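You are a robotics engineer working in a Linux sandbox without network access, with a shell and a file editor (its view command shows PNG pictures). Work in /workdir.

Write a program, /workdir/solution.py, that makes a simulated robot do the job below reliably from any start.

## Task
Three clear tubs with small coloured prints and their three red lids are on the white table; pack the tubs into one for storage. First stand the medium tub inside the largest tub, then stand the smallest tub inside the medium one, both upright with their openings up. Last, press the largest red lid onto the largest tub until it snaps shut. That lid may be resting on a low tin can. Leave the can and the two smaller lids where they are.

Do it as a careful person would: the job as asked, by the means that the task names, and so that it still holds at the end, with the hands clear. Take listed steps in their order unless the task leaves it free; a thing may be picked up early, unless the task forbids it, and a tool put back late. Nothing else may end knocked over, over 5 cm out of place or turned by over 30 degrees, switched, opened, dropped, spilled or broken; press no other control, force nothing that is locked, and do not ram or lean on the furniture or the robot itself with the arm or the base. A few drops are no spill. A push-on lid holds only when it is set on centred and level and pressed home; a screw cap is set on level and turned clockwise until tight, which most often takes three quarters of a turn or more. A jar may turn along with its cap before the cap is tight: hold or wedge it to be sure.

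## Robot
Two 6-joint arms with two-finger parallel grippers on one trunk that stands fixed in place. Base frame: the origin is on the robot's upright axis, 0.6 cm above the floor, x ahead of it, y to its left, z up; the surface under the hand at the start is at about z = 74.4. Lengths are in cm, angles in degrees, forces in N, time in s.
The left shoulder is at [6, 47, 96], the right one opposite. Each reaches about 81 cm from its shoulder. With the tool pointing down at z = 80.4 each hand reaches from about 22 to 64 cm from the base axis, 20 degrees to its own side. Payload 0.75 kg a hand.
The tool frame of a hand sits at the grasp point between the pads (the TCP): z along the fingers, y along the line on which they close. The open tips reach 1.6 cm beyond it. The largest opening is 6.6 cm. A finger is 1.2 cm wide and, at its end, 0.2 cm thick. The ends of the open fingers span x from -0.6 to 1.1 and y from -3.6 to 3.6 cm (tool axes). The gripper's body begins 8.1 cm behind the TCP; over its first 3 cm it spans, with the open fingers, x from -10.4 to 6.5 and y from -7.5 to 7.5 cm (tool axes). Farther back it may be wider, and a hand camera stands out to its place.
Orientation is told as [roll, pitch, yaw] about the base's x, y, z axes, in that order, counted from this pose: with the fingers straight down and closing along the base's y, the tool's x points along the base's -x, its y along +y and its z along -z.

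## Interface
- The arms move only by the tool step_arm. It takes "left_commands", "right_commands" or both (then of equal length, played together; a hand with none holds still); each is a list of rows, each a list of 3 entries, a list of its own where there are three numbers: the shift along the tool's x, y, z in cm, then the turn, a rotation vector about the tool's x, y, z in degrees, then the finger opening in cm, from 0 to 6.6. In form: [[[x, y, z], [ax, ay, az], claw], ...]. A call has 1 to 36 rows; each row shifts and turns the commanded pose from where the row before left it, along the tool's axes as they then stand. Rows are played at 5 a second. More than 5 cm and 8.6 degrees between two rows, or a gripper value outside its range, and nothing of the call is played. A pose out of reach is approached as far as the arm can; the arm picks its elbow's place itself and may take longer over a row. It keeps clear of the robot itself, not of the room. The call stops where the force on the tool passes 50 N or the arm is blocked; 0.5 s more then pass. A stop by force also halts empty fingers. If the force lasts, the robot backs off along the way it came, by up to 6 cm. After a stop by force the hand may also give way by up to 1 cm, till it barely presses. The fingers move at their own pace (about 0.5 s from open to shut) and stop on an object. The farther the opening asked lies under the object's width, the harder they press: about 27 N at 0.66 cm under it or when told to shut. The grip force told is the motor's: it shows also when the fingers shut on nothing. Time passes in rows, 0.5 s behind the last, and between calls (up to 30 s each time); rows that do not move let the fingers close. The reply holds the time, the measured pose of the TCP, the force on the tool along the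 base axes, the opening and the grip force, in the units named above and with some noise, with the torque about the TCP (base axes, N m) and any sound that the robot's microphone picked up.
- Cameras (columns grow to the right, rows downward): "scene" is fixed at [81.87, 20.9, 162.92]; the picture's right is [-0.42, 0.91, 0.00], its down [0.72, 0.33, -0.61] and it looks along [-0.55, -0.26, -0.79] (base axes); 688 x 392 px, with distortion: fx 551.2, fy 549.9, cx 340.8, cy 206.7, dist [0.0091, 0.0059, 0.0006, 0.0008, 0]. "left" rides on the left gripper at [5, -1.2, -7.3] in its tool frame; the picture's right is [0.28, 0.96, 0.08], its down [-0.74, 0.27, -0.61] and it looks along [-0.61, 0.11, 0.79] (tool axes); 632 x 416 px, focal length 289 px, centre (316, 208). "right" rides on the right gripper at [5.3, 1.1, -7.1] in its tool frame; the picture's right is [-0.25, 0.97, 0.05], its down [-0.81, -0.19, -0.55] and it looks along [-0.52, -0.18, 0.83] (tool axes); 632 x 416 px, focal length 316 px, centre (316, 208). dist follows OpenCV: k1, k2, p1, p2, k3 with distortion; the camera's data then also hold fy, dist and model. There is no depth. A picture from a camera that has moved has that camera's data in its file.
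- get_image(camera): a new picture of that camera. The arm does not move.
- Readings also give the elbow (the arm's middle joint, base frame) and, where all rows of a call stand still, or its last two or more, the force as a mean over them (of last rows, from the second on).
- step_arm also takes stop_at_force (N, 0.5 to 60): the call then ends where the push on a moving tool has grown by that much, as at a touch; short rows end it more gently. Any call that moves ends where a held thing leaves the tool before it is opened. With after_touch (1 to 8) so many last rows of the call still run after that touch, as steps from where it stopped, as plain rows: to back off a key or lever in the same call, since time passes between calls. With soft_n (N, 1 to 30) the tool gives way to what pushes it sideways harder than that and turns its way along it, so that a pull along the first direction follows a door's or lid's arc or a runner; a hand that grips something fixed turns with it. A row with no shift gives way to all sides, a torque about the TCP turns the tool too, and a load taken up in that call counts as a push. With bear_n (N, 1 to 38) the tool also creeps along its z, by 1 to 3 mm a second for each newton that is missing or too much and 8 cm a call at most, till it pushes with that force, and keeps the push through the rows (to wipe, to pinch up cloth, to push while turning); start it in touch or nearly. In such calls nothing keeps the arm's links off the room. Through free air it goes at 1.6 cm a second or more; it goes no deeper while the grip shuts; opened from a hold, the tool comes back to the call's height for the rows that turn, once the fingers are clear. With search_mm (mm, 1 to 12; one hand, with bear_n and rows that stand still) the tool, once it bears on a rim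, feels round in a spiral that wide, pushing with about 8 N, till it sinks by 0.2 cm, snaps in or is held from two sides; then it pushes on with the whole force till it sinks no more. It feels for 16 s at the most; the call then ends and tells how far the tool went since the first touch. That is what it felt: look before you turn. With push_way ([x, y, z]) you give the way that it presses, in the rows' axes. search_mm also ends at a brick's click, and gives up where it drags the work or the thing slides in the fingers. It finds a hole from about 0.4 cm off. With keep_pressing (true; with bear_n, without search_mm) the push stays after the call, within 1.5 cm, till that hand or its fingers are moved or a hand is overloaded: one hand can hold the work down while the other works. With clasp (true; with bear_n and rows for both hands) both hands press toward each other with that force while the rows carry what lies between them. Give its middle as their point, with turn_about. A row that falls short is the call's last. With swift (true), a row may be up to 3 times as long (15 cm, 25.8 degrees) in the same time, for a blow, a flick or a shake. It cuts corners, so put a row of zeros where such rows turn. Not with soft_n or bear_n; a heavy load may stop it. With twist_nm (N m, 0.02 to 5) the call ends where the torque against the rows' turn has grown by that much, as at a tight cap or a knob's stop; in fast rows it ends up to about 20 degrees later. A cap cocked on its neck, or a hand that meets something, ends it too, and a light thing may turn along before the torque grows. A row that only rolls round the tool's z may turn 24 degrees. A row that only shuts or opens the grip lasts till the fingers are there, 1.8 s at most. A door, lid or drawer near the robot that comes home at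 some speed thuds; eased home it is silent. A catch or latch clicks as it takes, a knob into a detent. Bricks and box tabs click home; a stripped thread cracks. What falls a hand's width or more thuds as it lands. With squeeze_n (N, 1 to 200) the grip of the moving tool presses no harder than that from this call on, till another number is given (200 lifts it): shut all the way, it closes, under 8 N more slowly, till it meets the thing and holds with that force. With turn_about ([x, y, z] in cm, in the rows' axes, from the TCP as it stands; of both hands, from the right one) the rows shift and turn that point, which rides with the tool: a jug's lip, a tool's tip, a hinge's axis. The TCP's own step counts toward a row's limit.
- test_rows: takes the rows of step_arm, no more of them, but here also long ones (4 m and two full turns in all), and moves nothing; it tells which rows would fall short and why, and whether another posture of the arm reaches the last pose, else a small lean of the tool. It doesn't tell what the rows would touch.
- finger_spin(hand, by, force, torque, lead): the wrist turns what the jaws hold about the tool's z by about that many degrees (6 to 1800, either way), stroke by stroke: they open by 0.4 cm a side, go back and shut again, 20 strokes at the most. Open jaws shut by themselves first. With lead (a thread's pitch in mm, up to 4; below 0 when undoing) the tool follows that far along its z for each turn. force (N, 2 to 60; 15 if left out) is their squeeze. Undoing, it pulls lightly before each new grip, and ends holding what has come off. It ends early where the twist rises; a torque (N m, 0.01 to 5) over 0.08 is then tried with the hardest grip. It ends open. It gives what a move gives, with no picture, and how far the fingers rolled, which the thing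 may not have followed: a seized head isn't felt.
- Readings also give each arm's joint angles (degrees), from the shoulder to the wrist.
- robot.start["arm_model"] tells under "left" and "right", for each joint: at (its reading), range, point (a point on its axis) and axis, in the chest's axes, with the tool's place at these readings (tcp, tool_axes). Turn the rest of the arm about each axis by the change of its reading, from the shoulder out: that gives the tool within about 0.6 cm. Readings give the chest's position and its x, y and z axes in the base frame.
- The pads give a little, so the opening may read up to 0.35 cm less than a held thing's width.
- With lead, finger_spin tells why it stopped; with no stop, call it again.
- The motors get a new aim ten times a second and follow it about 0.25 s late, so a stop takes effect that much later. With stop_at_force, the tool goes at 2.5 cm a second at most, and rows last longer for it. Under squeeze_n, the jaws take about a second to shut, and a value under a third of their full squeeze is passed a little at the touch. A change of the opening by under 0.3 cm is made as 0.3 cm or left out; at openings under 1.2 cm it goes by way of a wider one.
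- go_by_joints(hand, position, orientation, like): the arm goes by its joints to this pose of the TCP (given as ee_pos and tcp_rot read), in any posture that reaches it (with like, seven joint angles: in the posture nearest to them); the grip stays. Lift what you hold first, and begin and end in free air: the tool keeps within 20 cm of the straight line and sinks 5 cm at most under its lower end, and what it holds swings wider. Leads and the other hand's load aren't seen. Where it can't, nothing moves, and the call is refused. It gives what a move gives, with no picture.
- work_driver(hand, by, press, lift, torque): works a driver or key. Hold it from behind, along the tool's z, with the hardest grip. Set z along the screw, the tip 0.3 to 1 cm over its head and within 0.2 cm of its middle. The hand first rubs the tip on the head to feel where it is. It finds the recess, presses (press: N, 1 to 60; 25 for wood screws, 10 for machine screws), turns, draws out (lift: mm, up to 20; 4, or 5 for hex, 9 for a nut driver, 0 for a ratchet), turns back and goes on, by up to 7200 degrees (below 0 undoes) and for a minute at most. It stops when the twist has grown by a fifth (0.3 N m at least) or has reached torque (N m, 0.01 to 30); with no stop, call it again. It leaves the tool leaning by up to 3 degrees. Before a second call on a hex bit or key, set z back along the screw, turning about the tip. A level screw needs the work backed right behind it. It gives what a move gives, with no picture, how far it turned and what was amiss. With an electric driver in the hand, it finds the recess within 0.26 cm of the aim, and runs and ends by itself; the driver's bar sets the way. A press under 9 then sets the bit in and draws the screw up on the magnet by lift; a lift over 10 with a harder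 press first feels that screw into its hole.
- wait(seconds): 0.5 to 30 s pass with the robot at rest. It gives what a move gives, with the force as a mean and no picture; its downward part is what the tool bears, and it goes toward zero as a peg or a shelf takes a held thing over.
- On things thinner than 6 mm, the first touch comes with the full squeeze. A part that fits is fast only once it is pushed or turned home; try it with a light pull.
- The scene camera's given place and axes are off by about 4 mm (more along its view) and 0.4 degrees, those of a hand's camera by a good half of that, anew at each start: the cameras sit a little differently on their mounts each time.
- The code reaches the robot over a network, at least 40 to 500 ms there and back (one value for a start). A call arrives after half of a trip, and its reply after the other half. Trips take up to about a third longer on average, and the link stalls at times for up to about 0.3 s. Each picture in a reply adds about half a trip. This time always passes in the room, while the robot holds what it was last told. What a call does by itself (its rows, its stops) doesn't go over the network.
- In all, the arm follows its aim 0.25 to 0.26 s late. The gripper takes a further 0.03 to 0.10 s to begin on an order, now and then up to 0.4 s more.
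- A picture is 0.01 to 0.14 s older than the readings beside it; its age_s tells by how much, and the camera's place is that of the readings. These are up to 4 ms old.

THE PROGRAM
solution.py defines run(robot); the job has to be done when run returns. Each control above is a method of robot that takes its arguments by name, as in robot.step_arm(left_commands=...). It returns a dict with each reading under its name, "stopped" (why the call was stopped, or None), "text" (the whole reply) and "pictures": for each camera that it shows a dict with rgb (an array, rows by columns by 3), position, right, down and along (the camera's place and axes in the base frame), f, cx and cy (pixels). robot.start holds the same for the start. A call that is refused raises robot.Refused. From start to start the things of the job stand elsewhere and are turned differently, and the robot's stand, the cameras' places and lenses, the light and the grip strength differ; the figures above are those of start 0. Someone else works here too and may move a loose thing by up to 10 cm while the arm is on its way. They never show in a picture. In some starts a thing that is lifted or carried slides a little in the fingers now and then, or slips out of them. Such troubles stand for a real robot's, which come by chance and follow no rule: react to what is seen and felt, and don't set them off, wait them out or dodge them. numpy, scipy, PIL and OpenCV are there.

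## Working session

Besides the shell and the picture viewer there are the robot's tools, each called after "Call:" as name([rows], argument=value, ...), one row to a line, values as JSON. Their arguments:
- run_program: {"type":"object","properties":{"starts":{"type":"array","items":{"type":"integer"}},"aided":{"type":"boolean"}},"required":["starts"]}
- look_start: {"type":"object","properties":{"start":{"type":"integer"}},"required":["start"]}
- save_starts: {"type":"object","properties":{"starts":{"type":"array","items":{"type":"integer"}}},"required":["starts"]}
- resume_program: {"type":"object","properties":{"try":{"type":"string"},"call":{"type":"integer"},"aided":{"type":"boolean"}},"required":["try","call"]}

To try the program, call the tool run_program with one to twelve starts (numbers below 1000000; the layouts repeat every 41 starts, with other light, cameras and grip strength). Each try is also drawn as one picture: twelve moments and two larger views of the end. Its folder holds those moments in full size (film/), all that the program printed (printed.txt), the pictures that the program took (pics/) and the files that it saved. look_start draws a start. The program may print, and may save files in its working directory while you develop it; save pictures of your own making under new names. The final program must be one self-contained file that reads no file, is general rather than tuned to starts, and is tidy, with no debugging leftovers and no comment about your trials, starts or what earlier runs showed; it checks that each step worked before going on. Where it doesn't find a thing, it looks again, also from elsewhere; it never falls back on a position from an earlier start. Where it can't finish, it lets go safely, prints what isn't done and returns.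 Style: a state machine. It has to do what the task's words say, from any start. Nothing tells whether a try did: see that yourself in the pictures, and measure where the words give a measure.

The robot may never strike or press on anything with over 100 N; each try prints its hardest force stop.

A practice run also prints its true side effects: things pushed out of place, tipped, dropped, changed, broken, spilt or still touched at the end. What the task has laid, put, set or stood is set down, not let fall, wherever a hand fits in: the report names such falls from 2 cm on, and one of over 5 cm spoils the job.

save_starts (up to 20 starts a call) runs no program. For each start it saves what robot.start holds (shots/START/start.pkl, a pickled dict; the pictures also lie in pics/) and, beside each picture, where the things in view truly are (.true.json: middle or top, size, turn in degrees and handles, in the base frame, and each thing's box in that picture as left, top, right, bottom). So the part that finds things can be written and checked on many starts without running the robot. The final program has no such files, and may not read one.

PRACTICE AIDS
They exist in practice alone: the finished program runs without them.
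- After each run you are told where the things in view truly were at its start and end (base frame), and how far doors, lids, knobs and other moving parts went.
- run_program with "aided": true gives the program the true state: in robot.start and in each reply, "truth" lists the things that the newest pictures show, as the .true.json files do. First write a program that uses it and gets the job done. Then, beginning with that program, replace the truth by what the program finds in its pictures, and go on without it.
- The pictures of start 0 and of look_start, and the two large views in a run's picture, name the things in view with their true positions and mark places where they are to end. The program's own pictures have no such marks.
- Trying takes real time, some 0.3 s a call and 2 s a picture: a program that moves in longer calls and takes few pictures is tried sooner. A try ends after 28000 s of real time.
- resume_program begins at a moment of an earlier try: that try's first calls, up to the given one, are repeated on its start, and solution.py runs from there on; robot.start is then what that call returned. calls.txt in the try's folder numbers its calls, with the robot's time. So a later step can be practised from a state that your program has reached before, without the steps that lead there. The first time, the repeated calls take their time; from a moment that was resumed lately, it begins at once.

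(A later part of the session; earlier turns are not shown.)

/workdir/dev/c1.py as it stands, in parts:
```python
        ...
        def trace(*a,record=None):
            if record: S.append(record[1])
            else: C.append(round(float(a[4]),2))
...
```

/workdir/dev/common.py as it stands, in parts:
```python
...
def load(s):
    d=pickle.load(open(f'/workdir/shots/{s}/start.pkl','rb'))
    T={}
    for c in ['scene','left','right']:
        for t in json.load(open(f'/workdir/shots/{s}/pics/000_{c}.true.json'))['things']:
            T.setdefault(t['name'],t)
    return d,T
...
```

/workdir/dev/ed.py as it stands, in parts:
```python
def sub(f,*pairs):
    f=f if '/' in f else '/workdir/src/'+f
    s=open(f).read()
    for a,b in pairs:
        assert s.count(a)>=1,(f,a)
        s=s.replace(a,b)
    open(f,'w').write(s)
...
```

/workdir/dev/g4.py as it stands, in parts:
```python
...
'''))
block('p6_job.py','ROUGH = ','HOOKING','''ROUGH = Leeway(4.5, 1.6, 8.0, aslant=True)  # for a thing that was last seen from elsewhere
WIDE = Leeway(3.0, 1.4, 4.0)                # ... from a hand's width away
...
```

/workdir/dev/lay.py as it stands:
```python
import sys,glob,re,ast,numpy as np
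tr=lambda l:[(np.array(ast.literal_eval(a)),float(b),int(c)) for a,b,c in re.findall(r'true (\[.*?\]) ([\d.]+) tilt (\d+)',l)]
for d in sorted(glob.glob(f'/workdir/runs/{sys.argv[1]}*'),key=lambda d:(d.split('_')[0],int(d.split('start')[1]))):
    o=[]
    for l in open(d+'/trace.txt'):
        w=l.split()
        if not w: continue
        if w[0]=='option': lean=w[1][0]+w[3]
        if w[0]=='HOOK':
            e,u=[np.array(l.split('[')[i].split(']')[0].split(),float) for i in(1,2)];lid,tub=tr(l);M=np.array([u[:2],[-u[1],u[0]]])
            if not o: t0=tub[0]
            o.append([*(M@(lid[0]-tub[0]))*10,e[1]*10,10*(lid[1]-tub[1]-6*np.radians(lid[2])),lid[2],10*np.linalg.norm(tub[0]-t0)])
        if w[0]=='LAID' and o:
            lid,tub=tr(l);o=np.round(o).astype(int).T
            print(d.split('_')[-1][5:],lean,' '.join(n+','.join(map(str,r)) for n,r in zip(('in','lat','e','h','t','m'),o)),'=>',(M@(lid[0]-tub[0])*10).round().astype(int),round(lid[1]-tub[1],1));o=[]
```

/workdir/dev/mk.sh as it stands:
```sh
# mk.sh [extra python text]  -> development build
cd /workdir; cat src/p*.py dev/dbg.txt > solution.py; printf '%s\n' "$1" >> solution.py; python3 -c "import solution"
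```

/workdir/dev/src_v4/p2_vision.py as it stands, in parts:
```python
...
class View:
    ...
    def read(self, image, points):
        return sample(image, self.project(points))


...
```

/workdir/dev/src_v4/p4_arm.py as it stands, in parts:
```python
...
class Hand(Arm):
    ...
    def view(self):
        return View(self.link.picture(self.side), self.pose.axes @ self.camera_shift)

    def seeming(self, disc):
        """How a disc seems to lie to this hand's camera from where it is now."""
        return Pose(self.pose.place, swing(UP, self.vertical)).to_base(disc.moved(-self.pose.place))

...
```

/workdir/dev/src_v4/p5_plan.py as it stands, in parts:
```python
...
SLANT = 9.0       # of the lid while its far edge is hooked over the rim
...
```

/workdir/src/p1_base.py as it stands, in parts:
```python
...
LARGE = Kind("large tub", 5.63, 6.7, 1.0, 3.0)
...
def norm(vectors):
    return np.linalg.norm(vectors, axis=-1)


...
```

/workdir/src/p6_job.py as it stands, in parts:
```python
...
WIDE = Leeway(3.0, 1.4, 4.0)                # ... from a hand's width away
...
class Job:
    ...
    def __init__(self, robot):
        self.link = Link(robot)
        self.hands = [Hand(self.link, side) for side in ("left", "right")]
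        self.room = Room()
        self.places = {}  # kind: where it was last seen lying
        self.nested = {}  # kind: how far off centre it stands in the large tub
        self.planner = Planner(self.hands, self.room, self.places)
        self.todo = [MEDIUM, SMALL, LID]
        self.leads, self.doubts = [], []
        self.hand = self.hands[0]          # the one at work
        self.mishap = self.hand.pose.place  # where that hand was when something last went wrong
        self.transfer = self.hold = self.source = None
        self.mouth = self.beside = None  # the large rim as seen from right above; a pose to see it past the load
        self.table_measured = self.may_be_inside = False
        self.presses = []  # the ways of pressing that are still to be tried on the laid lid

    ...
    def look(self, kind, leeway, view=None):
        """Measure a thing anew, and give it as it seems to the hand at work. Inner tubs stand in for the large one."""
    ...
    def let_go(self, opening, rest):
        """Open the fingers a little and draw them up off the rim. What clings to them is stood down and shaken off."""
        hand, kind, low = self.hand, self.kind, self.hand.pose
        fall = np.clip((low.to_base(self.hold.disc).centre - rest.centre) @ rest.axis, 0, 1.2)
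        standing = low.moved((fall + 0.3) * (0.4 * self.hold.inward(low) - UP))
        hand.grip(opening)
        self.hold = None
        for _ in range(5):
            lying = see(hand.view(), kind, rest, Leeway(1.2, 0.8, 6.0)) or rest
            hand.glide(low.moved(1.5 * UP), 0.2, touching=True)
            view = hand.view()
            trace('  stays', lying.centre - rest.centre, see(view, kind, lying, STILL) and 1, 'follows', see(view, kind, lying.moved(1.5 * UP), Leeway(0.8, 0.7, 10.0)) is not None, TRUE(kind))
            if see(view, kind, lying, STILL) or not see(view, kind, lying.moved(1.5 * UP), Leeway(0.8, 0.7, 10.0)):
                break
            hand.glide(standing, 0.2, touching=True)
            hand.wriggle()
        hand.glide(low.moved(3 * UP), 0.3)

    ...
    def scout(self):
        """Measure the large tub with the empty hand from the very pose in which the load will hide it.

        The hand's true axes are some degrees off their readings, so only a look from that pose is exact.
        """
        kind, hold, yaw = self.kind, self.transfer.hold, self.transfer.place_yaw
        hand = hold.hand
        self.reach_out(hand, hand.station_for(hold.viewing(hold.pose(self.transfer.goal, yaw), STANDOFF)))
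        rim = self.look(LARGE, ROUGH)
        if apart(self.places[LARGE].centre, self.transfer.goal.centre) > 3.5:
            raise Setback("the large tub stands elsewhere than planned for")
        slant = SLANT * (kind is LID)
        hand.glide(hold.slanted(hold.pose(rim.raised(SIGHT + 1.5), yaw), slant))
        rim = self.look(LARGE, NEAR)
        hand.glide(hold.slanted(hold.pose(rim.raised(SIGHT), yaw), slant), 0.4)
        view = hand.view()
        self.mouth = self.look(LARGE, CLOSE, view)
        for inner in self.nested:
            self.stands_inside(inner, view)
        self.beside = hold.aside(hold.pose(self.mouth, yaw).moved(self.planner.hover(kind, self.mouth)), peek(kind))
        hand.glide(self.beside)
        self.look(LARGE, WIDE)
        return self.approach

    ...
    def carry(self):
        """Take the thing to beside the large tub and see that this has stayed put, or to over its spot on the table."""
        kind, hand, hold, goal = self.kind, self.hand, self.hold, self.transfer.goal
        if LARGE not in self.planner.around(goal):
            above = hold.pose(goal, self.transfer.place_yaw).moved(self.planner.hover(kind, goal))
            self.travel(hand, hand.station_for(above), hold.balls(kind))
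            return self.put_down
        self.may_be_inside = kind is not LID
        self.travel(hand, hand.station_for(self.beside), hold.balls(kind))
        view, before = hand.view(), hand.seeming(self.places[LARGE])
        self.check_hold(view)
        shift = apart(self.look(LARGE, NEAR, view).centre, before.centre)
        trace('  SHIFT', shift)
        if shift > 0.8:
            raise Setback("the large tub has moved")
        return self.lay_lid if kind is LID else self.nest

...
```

Call:
run_program(starts=[7,48,89,19,22,39,57,0], aided=true)

```text
start 7: the program ran to its end; ended at 237 s after 153 calls; force stops 0; side effects: none; picture: runs/036_start7/film.png
truly, at the start (base frame, cm): medium printed tub middle [18.6, -109.4, 78.6], turned -149.0 degrees; tub large top [47.5, -84.0, 76.1], turned 2.0 degrees; small printed tub middle [11.2, -92.6, 78.0], turned 59.0 degrees; tub medium top [18.6, -109.4, 76.1], turned -149.0 degrees; large printed tub middle [47.5, -84.0, 79.2], turned 2.0 degrees; washing-up liquid pump middle [43.5, -61.3, 93.7], slid to -0.0 (shut 0.0, open 1.3); washing-up liquid middle [43.2, -60.1, 83.2], turned 17.0 degrees
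truly, at the end (base frame, cm): medium printed tub middle [18.6, -109.4, 78.6], turned -149.0 degrees; tub large top [47.5, -84.0, 76.1], turned 2.0 degrees; small printed tub middle [11.2, -92.6, 78.0], turned 59.0 degrees; tub medium top [18.6, -109.4, 76.1], turned -149.0 degrees; large printed tub middle [47.5, -84.0, 79.2], turned 2.0 degrees; large lid middle [60.8, -72.8, 79.8], turned -130.0 degrees; funnel middle [60.4, -55.6, 82.1], turned -122.0 degrees; washing-up liquid middle [43.2, -60.1, 83.2], turned 17.0 degrees; washing-up liquid pump middle [43.5, -61.3, 93.7], slid to -0.0 (shut 0.0, open 1.3); small lid middle [47.0, -106.0, 76.3], turned -82.0 degrees
truly, parts that move: washing-up liquid pump slides from 0 (shut) to 13 (open) mm: -0 at the start, -0 to -0 on the way, -0 at the end

start 48: the program ran to its end; ended at 205 s after 134 calls; force stops 0; side effects: none; picture: runs/036_start48/film.png
truly, at the start (base frame, cm): medium printed tub middle [18.6, -109.4, 78.6], turned -149.0 degrees; tub large top [47.5, -84.0, 76.1], turned 2.0 degrees; small printed tub middle [11.2, -92.6, 78.0], turned 59.0 degrees; tub medium top [18.6, -109.4, 76.1], turned -149.0 degrees; large printed tub middle [47.5, -84.0, 79.2], turned 2.0 degrees; washing-up liquid pump middle [43.5, -61.3, 93.7], slid to -0.0 (shut 0.0, open 1.3); washing-up liquid middle [43.2, -60.2, 83.2], turned 17.0 degrees
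truly, at the end (base frame, cm): medium printed tub middle [18.6, -109.4, 78.6], turned -149.0 degrees; small printed tub middle [11.2, -92.6, 78.0], turned 59.0 degrees; large printed tub middle [47.5, -84.0, 79.2], turned 2.0 degrees; large lid middle [61.3, -73.0, 79.8], turned -130.0 degrees; washing-up liquid pump middle [43.5, -61.3, 93.7], slid to -0.0 (shut 0.0, open 1.3); washing-up liquid middle [43.2, -60.2, 83.2], turned 17.0 degrees; funnel middle [60.4, -55.6, 82.1], turned -122.0 degrees; small lid middle [47.0, -106.0, 76.3], turned -82.0 degrees
truly, parts that move: washing-up liquid pump slides from 0 (shut) to 13 (open) mm: -0 at the start, -0 to -0 on the way, -0 at the end

start 89: the program ran to its end; ended at 206 s after 138 calls; force stops 0; side effects: none; picture: runs/036_start89/film.png
truly, at the start (base frame, cm): medium printed tub middle [18.6, -109.4, 78.6], turned -149.0 degrees; tub large top [47.5, -84.0, 76.1], turned 2.0 degrees; small printed tub middle [11.2, -92.6, 78.0], turned 59.0 degrees; tub medium top [18.6, -109.4, 76.1], turned -149.0 degrees; large printed tub middle [47.5, -84.0, 79.2], turned 2.0 degrees; washing-up liquid pump middle [43.5, -61.3, 93.7], slid to -0.0 (shut 0.0, open 1.3); washing-up liquid middle [43.2, -60.1, 83.2], turned 17.0 degrees
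truly, at the end (base frame, cm): medium printed tub middle [18.6, -109.4, 78.6], turned -149.0 degrees; small printed tub middle [11.2, -92.6, 78.0], turned 59.0 degrees; tub medium top [18.6, -109.4, 76.1], turned -149.0 degrees; large printed tub middle [47.5, -84.0, 79.2], turned 2.0 degrees; large lid middle [61.5, -74.2, 79.8], turned -132.0 degrees; funnel middle [60.4, -55.6, 82.1], turned -122.0 degrees; washing-up liquid pump middle [43.5, -61.3, 93.7], slid to -0.0 (shut 0.0, open 1.3); washing-up liquid middle [43.2, -60.1, 83.2], turned 17.0 degrees; small lid middle [47.0, -106.0, 76.3], turned -82.0 degrees
truly, parts that move: washing-up liquid pump slides from 0 (shut) to 13 (open) mm: -0 at the start, -0 to -0 on the way, -0 at the end

start 19: the program ran to its end; ended at 182 s after 142 calls; force stops 0; side effects: none; picture: runs/036_start19/film.png
truly, at the start (base frame, cm): medium printed tub middle [50.5, -16.0, 78.4], turned -81.0 degrees; tub large top [56.5, 2.1, 75.9], turned -155.0 degrees; small printed tub middle [40.1, -14.7, 77.8], turned -82.0 degrees; tub medium top [50.5, -16.0, 75.9], turned -81.0 degrees; large printed tub middle [56.5, 2.1, 79.0], turned -155.0 degrees; large lid middle [58.3, 16.8, 79.5], turned -89.0 degrees; can of tuna middle [58.3, 16.8, 77.5], turned -89.0 degrees
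truly, at the end (base frame, cm): medium printed tub middle [50.5, -16.0, 78.4], turned -81.0 degrees; tub large top [56.5, 2.1, 75.9], turned -155.0 degrees; small printed tub middle [40.1, -14.7, 77.8], turned -82.0 degrees; tub medium top [50.5, -16.0, 75.9], turned -81.0 degrees; large printed tub middle [56.5, 2.1, 79.0], turned -155.0 degrees; large lid middle [58.3, 16.9, 79.5], turned -94.0 degrees; can of tuna middle [58.3, 16.8, 77.5], turned -89.0 degrees; small lid middle [68.0, -2.2, 76.0], turned -100.0 degrees; kitchen scale tare button middle [33.0, 59.4, 77.5], slid to -0.0 (shut 0.0, open 0.2)
truly, parts that move: kitchen scale tare button slides from 0 (shut) to 2 (open) mm: -0 at the start, -0 to -0 on the way, -0 at the end

start 22: the program ran to its end; ended at 256 s after 155 calls; force stops 0; side effects: none; picture: runs/036_start22/film.png
truly, at the start (base frame, cm): medium printed tub middle [45.9, -22.0, 77.9], turned 146.0 degrees; tub large top [49.3, -2.1, 75.4], turned 121.0 degrees; small printed tub middle [26.7, 7.3, 77.3], turned 114.0 degrees; tub medium top [45.9, -22.0, 75.4], turned 146.0 degrees; large printed tub middle [49.3, -2.1, 78.5], turned 121.0 degrees; large lid middle [43.9, 26.5, 79.1], turned -130.0 degrees; can of tuna middle [43.9, 26.5, 77.0], turned -130.0 degrees; small lid middle [64.9, 2.0, 75.6], turned -122.0 degrees; medium lid middle [66.1, -17.0, 75.6], turned -99.0 degrees
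truly, at the end (base frame, cm): medium printed tub middle [45.9, -22.0, 77.9], turned 146.0 degrees; tub large top [49.3, -2.1, 75.4], turned 121.0 degrees; small printed tub middle [26.7, 7.3, 77.3], turned 114.0 degrees; tub medium top [45.9, -22.0, 75.4], turned 146.0 degrees; large printed tub middle [49.3, -2.1, 78.5], turned 121.0 degrees; large lid middle [44.4, 26.3, 79.1], turned -126.0 degrees; small lid middle [64.9, 2.0, 75.6], turned -122.0 degrees; kitchen scale middle [37.5, 65.2, 76.0], turned -99.0 degrees

start 39: the program ran to its end; ended at 195 s after 142 calls; force stops 0; side effects: none; picture: runs/036_start39/film.png
truly, at the start (base frame, cm): medium printed tub middle [70.0, -22.0, 78.3], turned 68.0 degrees; tub large top [53.1, -0.6, 75.8], turned 105.0 degrees; small printed tub middle [37.3, -5.9, 77.7], turned 70.0 degrees; tub medium top [70.0, -22.0, 75.8], turned 68.0 degrees; large printed tub middle [53.1, -0.6, 78.9], turned 105.0 degrees; porridge oats box middle [60.4, -49.9, 86.1], turned -56.0 degrees
truly, at the end (base frame, cm): medium printed tub middle [70.0, -22.0, 78.3], turned 68.0 degrees; tub large top [53.1, -0.6, 75.8], turned 105.0 degrees; small printed tub middle [37.3, -5.9, 77.7], turned 70.0 degrees; tub medium top [70.0, -22.0, 75.8], turned 68.0 degrees; large printed tub middle [53.1, -0.6, 78.9], turned 105.0 degrees; large lid middle [57.4, 28.4, 79.5], turned -61.0 degrees; can of tuna middle [58.5, 27.4, 77.4], turned -65.0 degrees; funnel middle [72.3, 21.8, 81.7], turned -92.0 degrees; kitchen scale tare button middle [36.1, 57.5, 77.4], slid to -0.0 (shut 0.0, open 0.2); kitchen scale middle [39.8, 67.0, 76.4], turned -54.0 degrees; porridge oats box middle [60.4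, -49.9, 86.1], turned -56.0 degrees; small lid middle [78.9, 2.8, 76.0], turned -71.0 degrees
truly, parts that move: kitchen scale tare button slides from 0 (shut) to 2 (open) mm: -0 at the start, -0 to -0 on the way, -0 at the end

start 57: the program ran to its end; ended at 193 s after 142 calls; force stops 0; side effects: none; picture: runs/036_start57/film.png
truly, at the start (base frame, cm): medium printed tub middle [66.3, -26.3, 78.5], turned -31.0 degrees; tub large top [62.1, -9.7, 76.0], turned 31.0 degrees; small printed tub middle [43.8, -5.6, 77.9], turned -74.0 degrees; tub medium top [66.3, -26.3, 76.0], turned -31.0 degrees; large printed tub middle [62.1, -9.7, 79.1], turned 31.0 degrees; large lid middle [56.1, 12.0, 79.7], turned -103.0 degrees; can of tuna middle [56.1, 12.0, 77.6], turned -103.0 degrees
truly, at the end (base frame, cm): medium printed tub middle [66.3, -26.3, 78.5], turned -31.0 degrees; tub large top [62.1, -9.7, 76.0], turned 31.0 degrees; small printed tub middle [43.8, -5.6, 77.9], turned -74.0 degrees; tub medium top [66.3, -26.3, 76.0], turned -31.0 degrees; large printed tub middle [62.1, -9.7, 79.1], turned 31.0 degrees; large lid middle [56.1, 12.2, 79.7], turned -111.0 degrees; small lid middle [78.9, -6.7, 76.2], turned -76.0 degrees
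truly, parts that move: kitchen scale tare button slides from 0 (shut) to 2 (open) mm: -0 at the start, -0 to -0 on the way, -0 at the end

start 0: the program ran to its end; ended at 234 s after 156 calls; force stops 0; side effects: none; picture: runs/036_start0/film.png
truly, at the start (base frame, cm): medium printed tub middle [53.4, -27.1, 77.1], turned -178.0 degrees; tub large top [52.1, -9.4, 74.6], turned 138.0 degrees; small printed tub middle [35.5, -19.8, 76.5], turned -49.0 degrees; tub medium top [53.4, -27.1, 74.6], turned -178.0 degrees; large printed tub middle [52.1, -9.4, 77.7], turned 138.0 degrees; large lid middle [40.4, 25.3, 78.3], turned -70.0 degrees; small lid middle [67.0, -14.1, 74.8], turned -123.0 degrees; porridge oats box middle [61.4, -49.8, 85.6], turned -40.0 degrees; medium lid middle [69.3, -33.7, 74.8], turned -102.0 degrees
truly, at the end (base frame, cm): medium printed tub middle [53.4, -27.1, 77.1], turned -178.0 degrees; tub large top [52.1, -9.4, 74.6], turned 138.0 degrees; small printed tub middle [35.5, -19.8, 76.5], turned -49.0 degrees; tub medium top [53.4, -27.1, 74.6], turned -178.0 degrees; large printed tub middle [52.1, -9.4, 77.7], turned 138.0 degrees; large lid middle [40.7, 25.4, 78.3], turned -69.0 degrees; porridge oats box middle [61.4, -49.8, 85.6], turned -40.0 degrees
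```

```bash
cd /workdir; for D in runs/036_start*; do echo $D; grep -E '^RES|Error' $D/trace.txt | cut -c5-90; done
```

```text
runs/036_start0
B l 0 w 0.78 depth 0.49 tilt 0.19 dx 0.18
C l 0 w 0.73 depth 0.52 tilt 0.24 dx 0.04
B l 0 w 0.77 depth 0.5 tilt 1.15 dx 0.11
C l 0 w 0.78 depth 0.54 tilt 0.41 dx 0.15
B l 0 w 0.76 depth 0.51 tilt 1.23 dx 0.09
C l 0 w 0.75 depth 0.5 tilt 0.68 dx 0.09
A l 0 w 0.78 depth 0.52 tilt 0.63 dx 0.13
A l 0 w 0.77 depth 0.5 tilt 0.97 dx 0.1
A l 0 w 0.74 depth 0.5 tilt 0.87 dx 0.02
runs/036_start19
B FAIL the large lid lies otherwise than planned for
C l -37 w 0.73 depth 0.46 tilt 0.86 dx -0.14
B l -37 w 0.7 depth 0.47 tilt 3.49 dx 0.09
C l -37 w 0.73 depth 0.46 tilt 0.53 dx -0.03
B l -37 w 0.73 depth 0.46 tilt 0.8 dx -0.06
C l -37 w 0.73 depth 0.46 tilt 0.7 dx 0.06
A l -37 w 0.73 depth 0.47 tilt 1.32 dx -0.02
A l -37 w 0.73 depth 0.47 tilt 1.43 dx 0.03
A l -37 w 0.73 depth 0.45 tilt 2.57 dx 0.08
runs/036_start22
B l 0 w 0.72 depth 0.54 tilt 0.18 dx 0.2
C l 0 w 0.72 depth 0.52 tilt 0.29 dx -0.02
B l 0 w 0.72 depth 0.5 tilt 0.52 dx 0.19
C FAIL the left arm stopped in row 6 (left hand): the held thing left the tool; the co
B l 0 w 0.72 depth 0.52 tilt 0.41 dx 0.11
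C l 0 w 0.74 depth 0.51 tilt 0.37 dx 0.11
A l 0 w 0.72 depth 0.49 tilt 0.46 dx 0.12
A l 0 w 0.72 depth 0.51 tilt 0.12 dx 0.11
A l 0 w 0.72 depth 0.49 tilt 0.05 dx 0.17
runs/036_start39
B l -37 w 0.73 depth 0.47 tilt 0.97 dx -0.04
C l -37 w 0.71 depth 0.48 tilt 0.68 dx 0.03
B l -37 w 0.71 depth 0.46 tilt 0.08 dx -0.05
C l -37 w 0.73 depth 0.49 tilt 0.42 dx -0.1
B l -37 w 0.71 depth 0.51 tilt 0.25 dx 0.02
C l -37 w 0.71 depth 0.47 tilt 0.67 dx 0.0
A FAIL the large lid lies otherwise than planned for
A l -37 w 0.78 depth 0.49 tilt 0.83 dx 0.13
A l -37 w 0.78 depth 0.48 tilt 0.84 dx 0.09
runs/036_start48
B FAIL the large lid lies otherwise than planned for
C r -25 w 0.74 depth 0.48 tilt 0.87 dx 0.37
B r -25 w 0.74 depth 0.49 tilt 1.09 dx -0.11
C r -25 w 0.74 depth 0.53 tilt 0.91 dx -0.04
B r -25 w 0.74 depth 0.46 tilt 0.34 dx -0.14
C r -25 w 0.74 depth 0.47 tilt 0.97 dx -0.06
A r -25 w 0.7 depth 0.44 tilt 2.12 dx -0.16
A r -25 w 0.74 depth 0.45 tilt 1.31 dx 0.03
A FAIL the right arm stopped in row 5 (right hand): the held thing left the tool; the 
A FAIL the large lid lies otherwise than planned for
runs/036_start57
B FAIL the large lid lies otherwise than planned for
C l -25 w 0.78 depth 0.52 tilt 1.07 dx 0.09
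B l -25 w 0.79 depth 0.53 tilt 0.19 dx 0.06
C l -25 w 0.74 depth 0.5 tilt 1.86 dx -0.18
B l -25 w 0.73 depth 0.51 tilt 0.42 dx -0.13
C l -25 w 0.72 depth 0.51 tilt 0.5 dx 0.05
A l -25 w 0.73 depth 0.52 tilt 1.43 dx -0.01
A l -25 w 0.72 depth 0.52 tilt 0.04 dx -0.12
A l -25 w 0.72 depth 0.5 tilt 0.43 dx -0.07
runs/036_start7
B r -18 w 0.72 depth 0.53 tilt 0.68 dx 0.44
C FAIL the right arm stopped in row 6 (right hand): the held thing left the tool; the 
B r -18 w 0.79 depth 0.51 tilt 0.81 dx 0.09
C r -18 w 0.79 depth 0.55 tilt 1.06 dx 0.17
B r -18 w 0.76 depth 0.59 tilt 3.16 dx 0.19
C r -18 w 0.79 depth 0.59 tilt 0.67 dx 0.16
A FAIL the fingers missed the rim of the large lid
A r -25 w 0.72 depth 0.55 tilt 4.39 dx 0.07
A r -25 w 0.72 depth 0.52 tilt 1.18 dx -0.04
runs/036_start89
B FAIL the large lid lies otherwise than planned for
C r -25 w 0.73 depth 0.49 tilt 0.97 dx 0.35
B r -25 w 0.73 depth 0.49 tilt 1.61 dx -0.06
C r -25 w 0.73 depth 0.5 tilt 1.27 dx -0.06
B r -25 w 0.73 depth 0.49 tilt 1.23 dx -0.13
C r -25 w 0.73 depth 0.46 tilt 0.74 dx 0.15
A r -25 w 0.73 depth 0.41 tilt 1.24 dx -0.23
A r -25 w 0.7 depth 0.61 tilt 5.62 dx 0.49
A FAIL the fingers missed the rim of the large lid
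```

```bash
cd /workdir; python3 dev/sm.py 032 | cut -c1-260; python3 dev/lay.py 032 | cut -c1-200; grep -E 'STATE|saw large tub|SETBACK|SHIFT|lead' runs/032_start39/trace.txt | cut -c1-130 | head -70
```

```text
032_start0 |r10(0.3) !!10:grasp right arm stopped in row 8 (right hand): held thing left tool!! search |r10(0.3) |r10(0.4) |l-10(4.3) put_down |r10(0.8) LAID@64(0.0,0.0,0.8,t0) F10:snap1 => Done: th
032_start2 |r-43(3.2) shift0.38 |r-43(2.7) shift0.36 |l-37(2.6) LAID@48(0.0,0.0,0.8,t0) F6:snap1 => Done: th
032_start3 |l-25(0.9) |l0(0.8) shift0.45 |l0(0.0) LAID@48(0.0,0.1,0.9,t2) F18:snap1 => Done: th
032_start7 |r18(1.0) shift0.28 |r0(0.0) shift0.27 |r-18(2.5) !!38:grasp fingers missed rim of large lid!! |r-18(2.1) !!45:grasp fingers missed rim of large lid!! |r-25(2.7) !!50:approach large lid lies otherwise than planned for!! inm@51T |r25(3.3) !!55:approa
032_start8 |r10(0.3) |r10(0.8) shift0.42 |l-10(0.2) LAID@48(-0.1,0.1,0.8,t1) F18:snap1 => Done: th
032_start10 |r10(0.3) |r10(1.1) |l-25(1.1) LAID@48(-0.5,-0.7,1.0,t3) F32:snap0 !!51:press lid does not snap!! F32:snap0 !!54:press lid does not snap!! F22:snap0 !!57:press lid does not snap!! |r-18(5.1) put_down |r-18(0.8) LAID@81(0.0,0.0,0.8,t0) F18:snap1 => 
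032_start11 |r10(0.6) |r-18(2.5) !!24:approach small tub is not seen where it was!! |r10(0.8) shift0.49 |l18(2.0) !!48:lay_lid left arm stopped in row 7 (left hand): held thing left tool!! |l18(2.0) !!54:approach large lid lies otherwise than planned for!! |l1
032_start12 |r0(5.2) !!6:approach medium tub is not seen where it was!! |r-25(6.2) put_down |l-31(1.8) shift0.29 |l-31(1.4) shift0.28 |l-31(1.4) LAID@59(0.0,0.1,0.8,t0) F22:snap1 => Done: th
032_start15 |l-31(1.6) shift0.26 |l-18(0.8) |l0(0.3) shift0.41 LAID@48(0.1,0.2,0.9,t3) F22:snap1 => Done: th
032_start39 |r-37(4.0) shift0.47 |r-31(1.7) !!22:approach small tub lies otherwise than planned for!! |r-31(2.1) !!37:scout large tub stands elsewhere than planned for!! |l-31(1.7) LAID@54(-0.1,0.0,0.8,t0) F10:snap1 => Done: th
032_start57 |r-37(1.8) |r-37(2.0) shift0.26 |l-18(7.2) !!32:approach large lid lies otherwise than planned for!! |l-25(7.5) !!36:carry left arm stopped in row 7 (left hand): held thing left tool!! |r-37(3.0) !!42:approach large lid lies otherwise than planned 
032_start71 |r0(0.1) |r0(0.1) |l-31(1.4) LAID@48(0.0,0.3,1.0,t2) F32:snap0 !!51:press lid does not snap!! F32:snap0 !!54:press lid does not snap!! F26:snap0 !!57:press lid does not snap!! |r0(3.1) put_down |r0(0.1) shift0.57 LAID@81(0.2,-0.2,0.9,t3) F18:snap1 
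0 r10 in11,9,1,0 lat-2,-1,-1,0 e-1,-1,-1,0 h13,7,10,10 t9,8,6,2 m0,0,1,1 => [0 0] 0.8
2 l-37 in10,9,1,-1 lat-1,-2,0,-1 e0,-1,0,-1 h16,7,7,9 t8,8,7,1 m0,0,2,2 => [0 0] 0.8
3 l0 in11,9,2,1 lat1,0,1,2 e0,0,0,1 h16,7,7,10 t8,8,7,2 m0,0,4,4 => [1 1] 0.9
8 l-10 in8,9,2,0 lat1,2,2,1 e1,1,1,0 h11,6,7,10 t8,7,6,2 m0,0,4,4 => [0 1] 0.8
10 l-25 in10,10,7,6 lat0,0,0,-1 e1,1,0,-1 h13,6,7,7 t9,9,7,3 m0,0,8,9 => [ 8 -1] 1.0
10 r-18 in10,10,2,-2 lat2,2,2,2 e1,1,1,1 h14,6,10,12 t9,9,6,1 m0,0,1,1 => [0 0] 0.8
11 l18 in10,8,2,2 lat2,1,0,1 e2,1,0,0 h9,7,7,7 t10,9,8,4 m0,0,2,4 => [2 1] 1.0
12 l-31 in6,6,0,-1 lat-2,0,0,0 e-2,0,-1,-2 h11,7,9,8 t7,8,5,1 m0,0,4,5 => [-1  0] 0.8
15 l0 in11,10,2,2 lat1,1,0,2 e0,0,-1,0 h15,6,7,7 t9,9,8,4 m0,0,2,3 => [2 2] 0.9
39 l-31 in9,9,0,-1 lat1,0,-1,-1 e1,0,-1,-1 h17,6,7,8 t8,7,7,3 m0,0,1,2 => [ 0 -1] 0.8
57 r-37 in11,10,2,2 lat-1,0,0,0 e-1,0,-1,0 h18,7,6,8 t8,8,7,2 m0,0,2,3 => [2 0] 0.9
71 l-31 in9,9,-2,-3 lat-1,-2,-1,-1 e1,0,0,0 h13,7,12,12 t9,7,5,1 m0,0,0,0 => [-3 -1] 1.0
71 r0 in10,10,2,3 lat1,0,0,-1 e0,0,1,0 h15,8,6,8 t8,8,8,3 m0,0,3,4 => [ 3 -1] 0.9
STATE begin 0.0
STATE survey 1.8
  lead large tub [51.8 -0.8 81.7] 1.53 | true [53.1, -0.6] 82.2 tilt 0
  lead small tub [35.8 -6.  79.3] 1.53 | true [37.3, -5.9] 79.8 tilt 0
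  lead medium tub [ 68.6 -22.4  80.5] 1.45 | true [70.0, -22.0] 81.0 tilt 0
  lead large lid [56.38 28.3  78.5 ] 1.43 | true [57.3, 28.5] 80.0 tilt 0
STATE plan 10.6
STATE scout 10.6
  saw large tub [52.13 -1.12 81.5 ] [ 5.67 -6.87] | true [53.1, -0.6] 82.2 tilt 0
  saw large tub [53.77 -1.85 82.84] [ 4.54 -8.36] | true [53.1, -0.6] 82.2 tilt 0
  saw large tub [54.04 -1.85 83.15] [ 4.2  -8.51] | true [53.1, -0.6] 82.2 tilt 0
  saw large tub [52.46 -0.92 81.85] [ 4.84 -7.51] | true [53.1, -0.6] 82.2 tilt 0
STATE approach 30.9
STATE grasp 38.2
STATE carry 45.2
  saw large tub [52.37 -1.   81.85] [ 2.71 -8.97] | true [53.1, -0.6] 82.2 tilt 0
  SHIFT 0.47
STATE nest 51.7
STATE inspect 66.5
  saw large tub [51.67 -1.18 83.31] [ 3.87 -8.99] | true [51.8, -1.3] 82.2 tilt 0
STATE plan 66.5
STATE scout 66.5
  saw large tub [51.73 -1.05 83.44] [ 5.17 -9.41] | true [51.8, -1.3] 82.2 tilt 0
  saw large tub [52.36 -2.   83.18] [ 5.51 -8.17] | true [51.8, -1.3] 82.2 tilt 0
  saw large tub [52.62 -2.2  83.23] [ 5.52 -8.11] | true [51.8, -1.3] 82.2 tilt 0
  saw large tub [52.5  -1.07 84.28] [ 5.61 -8.91] | true [51.8, -1.3] 82.2 tilt 0
STATE approach 83.9
SETBACK approach the small tub lies otherwise than planned for
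STATE recover 88.2
STATE plan 88.2
STATE scout 88.2
  saw large tub [51.61 -0.83 83.5 ] [ 5.36 -9.58] | true [51.8, -1.3] 82.2 tilt 0
  saw large tub [52.29 -1.98 83.12] [ 5.44 -7.97] | true [51.8, -1.3] 82.2 tilt 0
  saw large tub [52.56 -2.16 83.19] [ 5.46 -7.92] | true [51.8, -1.3] 82.2 tilt 0
  saw large tub [52.49 -1.08 84.28] [ 5.58 -8.87] | true [51.8, -1.3] 82.2 tilt 0
STATE approach 98.7
STATE grasp 106.9
STATE carry 113.6
  saw large tub [52.45 -1.06 84.3 ] [ 5.74 -7.45] | true [51.8, -1.3] 82.2 tilt 0
  SHIFT 0.23
STATE nest 118.4
STATE inspect 132.7
  saw large tub [51.58 -0.92 83.93] [ 5.22 -8.03] | true [51.1, -1.2] 82.2 tilt 0
STATE plan 132.7
STATE scout 138.9
  saw large tub [51.21  0.43 81.65] [-3.65  5.44] | true [51.1, -1.2] 82.2 tilt 0
SETBACK scout the large tub stands elsewhere than planned for
STATE recover 145.9
STATE plan 145.9
STATE scout 145.9
  saw large tub [51.58  0.43 81.66] [ 1.53 -0.68] | true [51.1, -1.2] 82.2 tilt 0
  saw large tub [51.91 -0.03 81.83] [ 0.9  -1.87] | true [51.1, -1.2] 82.2 tilt 0
  saw large tub [51.94 -0.03 81.84] [ 0.46 -1.31] | true [51.1, -1.2] 82.2 tilt 0
  saw large tub [51.47 -0.03 81.99] [ 0.63 -2.45] | true [51.1, -1.2] 82.2 tilt 0
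STATE approach 153.6
STATE grasp 162.3
STATE carry 170.5
  saw large tub [51.47  0.   81.99] [ 0.59 -1.92] | true [51.1, -1.2] 82.2 tilt 0
  SHIFT 0.02
STATE lay_lid 175.0
STATE press 191.7
STATE finish 215.2
```

```bash
cd /workdir; awk '/STATE nest 51/,/STATE plan 66/' runs/032_start39/trace.txt | grep -vE 'cand|found|view' | cut -c1-210; cat > dev/mv.py <<'EOF'
import sys,glob,re,numpy as np
for r in sys.argv[1:]:
    out=[]
    for d in sorted(glob.glob(f'/workdir/runs/{r}_start*')):
        p=[np.array(eval(m)) for m in re.findall(r'(?:saw|lead) large tub.*true (\[[^\]]*\])',open(d+'/trace.txt').read())]
        q=[np.array(eval(m)) for m in re.findall(r'AFTER.*true.*true (\[[^\]]*\])',open(d+'/trace.txt').read())]
        p+=q
        out.append('%s:%.1f'%(d.split('start')[1],np.linalg.norm(p[-1]-p[0])))
    print(r,' '.join(out))
EOF
python3 dev/mv.py 028 029 032
```

```text
STATE nest 51.7
  move right [55.2  -6.67 89.42] err [-0.02  0.06 -0.2 ] lag [-0.25 -3.09 -0.01  0.59 -0.04 -0.41] way [-1. -1.  1.  1. -1. -1.] F [18.3 15.  -3.4] w 0.29 j4 71
  held (([-0.21,  0.06, -0.1 ]), ([-1.91, -3.63, -1.24])) | true [53.3, -0.8] 88.9 tilt 2
  berth [-0.4  0.8  1.2] -0.15
  move right [54.75 -5.86 88.77] err [-0.12  0.09 -0.11] lag [ 0.06 -0.49 -0.88 -0.03  0.37 -0.02] way [ 1.  1. -1.  1.  1. -1.] F [-15.  -14.9  -0.2] w 0.29 j4 70
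  move right [54.8  -5.77 84.66] err [-0.07  0.18 -0.02] lag [-0.24 -0.59  0.11 -0.08 -0.11 -0.12] way [-0.  1.  1. -1. -1.  1.] F [2.5 2.4 4.9] w 0.29 j4 72
  move right [54.88 -5.86 82.98] err [0.01 0.09 0.1 ] lag [-0.22 -0.44  0.02  0.09 -0.04 -0.4 ] way [-1.  1.  1. -0. -1. -0.] F [2.4 2.7 6.6] w 0.29 j4 72
  held (([-0.23,  0.16, -0.08]), ([-1.48, -2.89, -0.99])) | true [52.6, 0.1] 82.5 tilt 0
  low [0.01 0.09 0.1 ] None | true [53.0, -0.4] 82.2 tilt 0
  grip 1.0 [54.85 -5.94 82.8 ] w 0.97 0.0
  move right [54.96 -5.91 84.47] err [ 0.08 -0.05 -0.01] lag [ 0.16 -3.07 -0.43 -0.38 -0.13  0.22] way [ 0. -1. -1. -1.  1.  1.] F [ 1.8  1.  -8.9] w 0.97 j4 72
  stays [-1.44 -0.4   0.11] 1 follows True | true [51.4, -0.9] 81.3 tilt 0
  move right [54.98 -5.84 85.87] err [ 0.1   0.02 -0.11] lag [ 0.19 -3.34 -0.09 -0.28 -0.34 -0.03] way [ 1. -1. -1. -1.  1. -0.] F [ 0.6  0.  -8.6] w 0.97 j4 71
  move right [53.47 -5.53 92.39] err [-0.03  0.05 -0.15] lag [ 0.02 -3.28 -0.22  0.13 -0.38 -0.32] way [ 1. -1. -1. -1.  1.  1.] F [ 1.6  0.  -8.7] w 6.56 j4 70
STATE inspect 66.5
  saw large tub [51.67 -1.18 83.31] [ 3.87 -8.99] | true [51.8, -1.3] 82.2 tilt 0
  inside medium tub (([-0.36,  0.36,  0.03]), (0.8102143434324677)) | true [51.4, -0.9] 81.3 tilt 0
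STATE plan 66.5
028 17:0.1 18:0.4 19:0.4 20:0.3 21:0.4 22:0.4 23:0.8 24:0.2 25:0.7 26:1.4 27:0.5 28:0.7
029 29:0.3 30:0.3 31:0.4 32:0.3 33:0.5 34:0.2 35:0.5 36:1.3 37:2.5 38:0.5 39:0.4 40:0.5
032 0:0.3 10:0.4 11:2.1 12:0.8 15:0.5 2:0.4 3:0.2 39:2.0 57:0.3 7:0.2 71:0.2 8:0.6
```

```bash
cd /workdir; cat > dev/yw.py <<'EOF'
import sys,glob,pickle,re
sys.path.insert(0,'/workdir')
import numpy as np
for r in sys.argv[1:]:
    out=[]
    for d in sorted(glob.glob(f'/workdir/runs/{r}_start*')):
        R=pickle.load(open(d+'/rec.pkl','rb'))
        y=[x[7]['large printed tub']['yaw'] for x in R if x[0]=='see' and 'large printed tub' in x[7]]
        b=re.findall(r'berth \[.*\] (\S+)',open(d+'/trace.txt').read())
        out.append('%s:%d(%s)'%(d.split('start')[1],(y[-1]-y[0]+180)%360-180,','.join(b)))
    print(r,' '.join(out))
EOF
python3 dev/yw.py 028 029 032
```

```text
028 17:-1(-0.01,0.25) 18:4(-0.09,0.24) 19:0(0.14,0.11) 20:5(0.16,0.19) 21:0(0.19,0.23) 22:1(0.21,0.33) 23:1(0.18,0.23) 24:1(0.13,0.21) 25:0(0.12,0.21) 26:-2(0.22,0.16) 27:0(0.17,0.2) 28:-1(0.2,0.22)
029 29:0(0.16,0.23) 30:0(0.13,0.28) 31:0(0.18,0.26) 32:1(0.21,0.18) 33:1(0.09,0.2) 34:0(-0.01,0.24) 35:0(0.25,0.24) 36:9(0.18,0.23) 37:2(-0.05,0.21) 38:-1(0.22,0.29) 39:0(-0.16,0.2) 40:-2(0.22,0.2)
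032 0:1(0.12,0.23) 10:-2(0.14,0.23) 11:6(0.23,0.23) 12:0(-0.01,0.24) 15:0(0.01,0.2) 2:6(0.04,0.23) 3:0(0.24,0.23) 39:13(-0.15,0.07) 57:0(0.16,0.17) 7:4(0.28,0.2) 71:0(0.24,0.26) 8:1(0.2,0.18)
```

```bash
cd /workdir; for r in 028 029; do grep -A1 '^HOOKING' runs/${r}_start*/solution.py | sed -n 2p | cut -d- -f2-; python3 dev/lay.py $r | cut -c1-200; done; ls runs | sed 's/_start.*//' | uniq -c | tail -9
```

```text
    (SLANT, 1.1, 0.5), (SLANT, 1.0, -0.3), (SLANT, -0.1, -0.4), (5.0, -0.1, -0.4))
17 l-43 in8,8,1,1 lat-1,-1,0,-1 e0,-1,0,-1 h12,7,8,7 t9,8,7,2 m0,0,4,4 => [0 0] 0.7
18 l10 in11,11,1,0 lat1,2,1,1 e-1,0,-1,1 h19,8,11,9 t6,6,6,2 m0,0,0,1 => [0 1] 0.9
19 l-43 in11,11,3,0 lat-2,-2,-2,-1 e0,0,0,0 h15,6,7,7 t8,8,6,2 m0,0,2,3 => [0 0] 0.7
20 l-43 in12,12,1,0 lat-3,-3,-2,-1 e-1,-1,0,-1 h10,7,9,7 t9,7,6,2 m0,0,1,1 => [0 0] 0.8
21 l-18 in9,9,1,1 lat1,1,0,0 e0,0,0,0 h14,7,8,8 t8,8,7,3 m0,0,3,3 => [0 0] 0.7
22 l-43 in12,11,1,2 lat1,2,0,1 e-1,0,-1,0 h14,7,7,9 t7,7,6,2 m0,0,1,2 => [2 0] 1.0
23 l-37 in11,11,2,1 lat-1,0,0,0 e0,0,0,0 h12,7,6,8 t8,7,7,2 m0,0,1,2 => [2 0] 0.9
24 l-18 in12,11,0,0 lat0,0,1,0 e0,0,1,1 h12,6,7,8 t9,8,7,3 m0,0,0,0 => [-1  0] 0.8
25 l10 in9,9,-2,-2 lat1,1,0,1 e1,2,0,1 h15,7,12,11 t8,8,6,3 m0,0,0,0 => [-3  1] 1.0
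26 l0 in11,9,3,4 lat5,4,2,-1 e0,0,1,0 h11,7,8,13 t8,6,5,1 m0,0,6,6 => [ 4 -1] 1.0
27 l0 in8,7,1,2 lat3,3,0,0 e2,2,-2,1 h12,7,6,7 t9,9,8,4 m0,0,4,5 => [2 0] 0.9
28 l10 in9,8,0,0 lat2,2,1,0 e0,0,0,1 h17,7,10,8 t7,8,7,2 m0,0,1,3 => [1 0] 0.8
    (SLANT, 1.1, 0.5), (SLANT, 1.0, -0.3), (SLANT, -0.1, -0.4), (5.0, -0.1, -0.4))
29 l-31 in11,9,1,-1 lat-1,-1,0,0 e-1,-1,0,-1 h14,10,7,8 t8,6,6,2 m0,0,2,2 => [-1  0] 0.8
30 l-31 in12,11,0,0 lat-2,-2,-1,0 e-1,-1,0,0 h20,12,16,11 t5,5,3,3 m0,0,0,0 => [0 0] 0.8
31 l0 in11,10,1,1 lat1,1,1,1 e0,0,0,-1 h14,7,8,7 t8,8,8,4 m0,0,2,2 => [0 0] 0.8
32 l-10 in10,8,1,1 lat-1,0,1,0 e-2,0,0,0 h17,7,7,10 t8,8,7,2 m0,0,3,3 => [1 0] 0.8
33 l-10 in9,8,1,1 lat-1,-1,0,0 e-1,-2,0,0 h16,6,7,8 t8,8,7,2 m0,0,4,4 => [1 0] 0.9
34 l0 in10,8,0,-1 lat-1,0,0,0 e0,0,1,1 h16,7,8,10 t7,7,6,2 m0,0,2,2 => [0 0] 0.7
35 l-31 in10,10,3,1 lat0,-2,-3,-2 e0,-1,-1,0 h14,6,7,8 t8,8,7,2 m0,0,3,3 => [ 0 -1] 0.9
36 l-25 in10,11,1,2 lat-1,-2,-2,-3 e0,-1,1,0 h15,6,7,7 t8,8,7,3 m0,0,2,3 => [ 2 -3] 0.9
37 l10 in8,8,0,-1 lat3,3,1,3 e1,1,1,2 h14,7,11,11 t9,9,7,2 m0,0,2,2 => [-1  3] 1.0
38 r-37 in11,10,2,3 lat-1,0,0,-2 e0,0,0,-1 h16,8,8,8 t8,8,7,3 m0,0,3,3 => [ 3 -2] 1.0
38 r0 in10,9,2,2 lat-2,-1,0,0 e-1,0,1,1 h14,7,8,13 t8,8,8,0 m0,0,4,4 => [4 0] 1.0
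39 l-37 in11,11,2,3 lat-1,-1,0,0 e0,0,0,0 h14,6,6,7 t8,8,7,3 m0,0,2,3 => [2 0] 0.9
40 l-25 in10,9,-1,0 lat0,0,0,0 e0,0,0,0 h17,7,10,10 t7,7,6,2 m0,0,1,2 => [0 1] 0.8
     12 028
     12 029
      1 030
      1 031
     12 032
      1 033
      1 034
      1 035
      8 036
```

```bash
cd /workdir; cat > dev/e.py <<'EOF'
from ed import *
sub('p6_job.py',
('(SLANT, 1.1, 0.5), (SLANT, 1.0, -0.3)', '(SLANT, 0.75, 0.5), (SLANT, 0.65, -0.3)'),
('''        self.mouth = self.beside = None  # the large rim as seen from right above; a pose to see it past the load
''', '''        self.mouth = None                  # the large tub's rim as seen from right above
        self.beside = self.glimpse = None  # a pose that shows this rim past the load, and the rim as seen from there
'''),
('''        self.look(LARGE, WIDE)
        return self.approach''', '''        self.glimpse = self.look(LARGE, WIDE)
        return self.approach'''),
('''        view, before = hand.view(), hand.seeming(self.places[LARGE])
''', '''        view = hand.view()
'''),
('before.centre)', 'self.glimpse.centre)'),
('if shift > 0.8', 'if shift > 0.6'))
EOF
cd dev; python3 e.py; cd ..; sh dev/mk.sh 'PATIENCE=10'
```

```text
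(no output)
```

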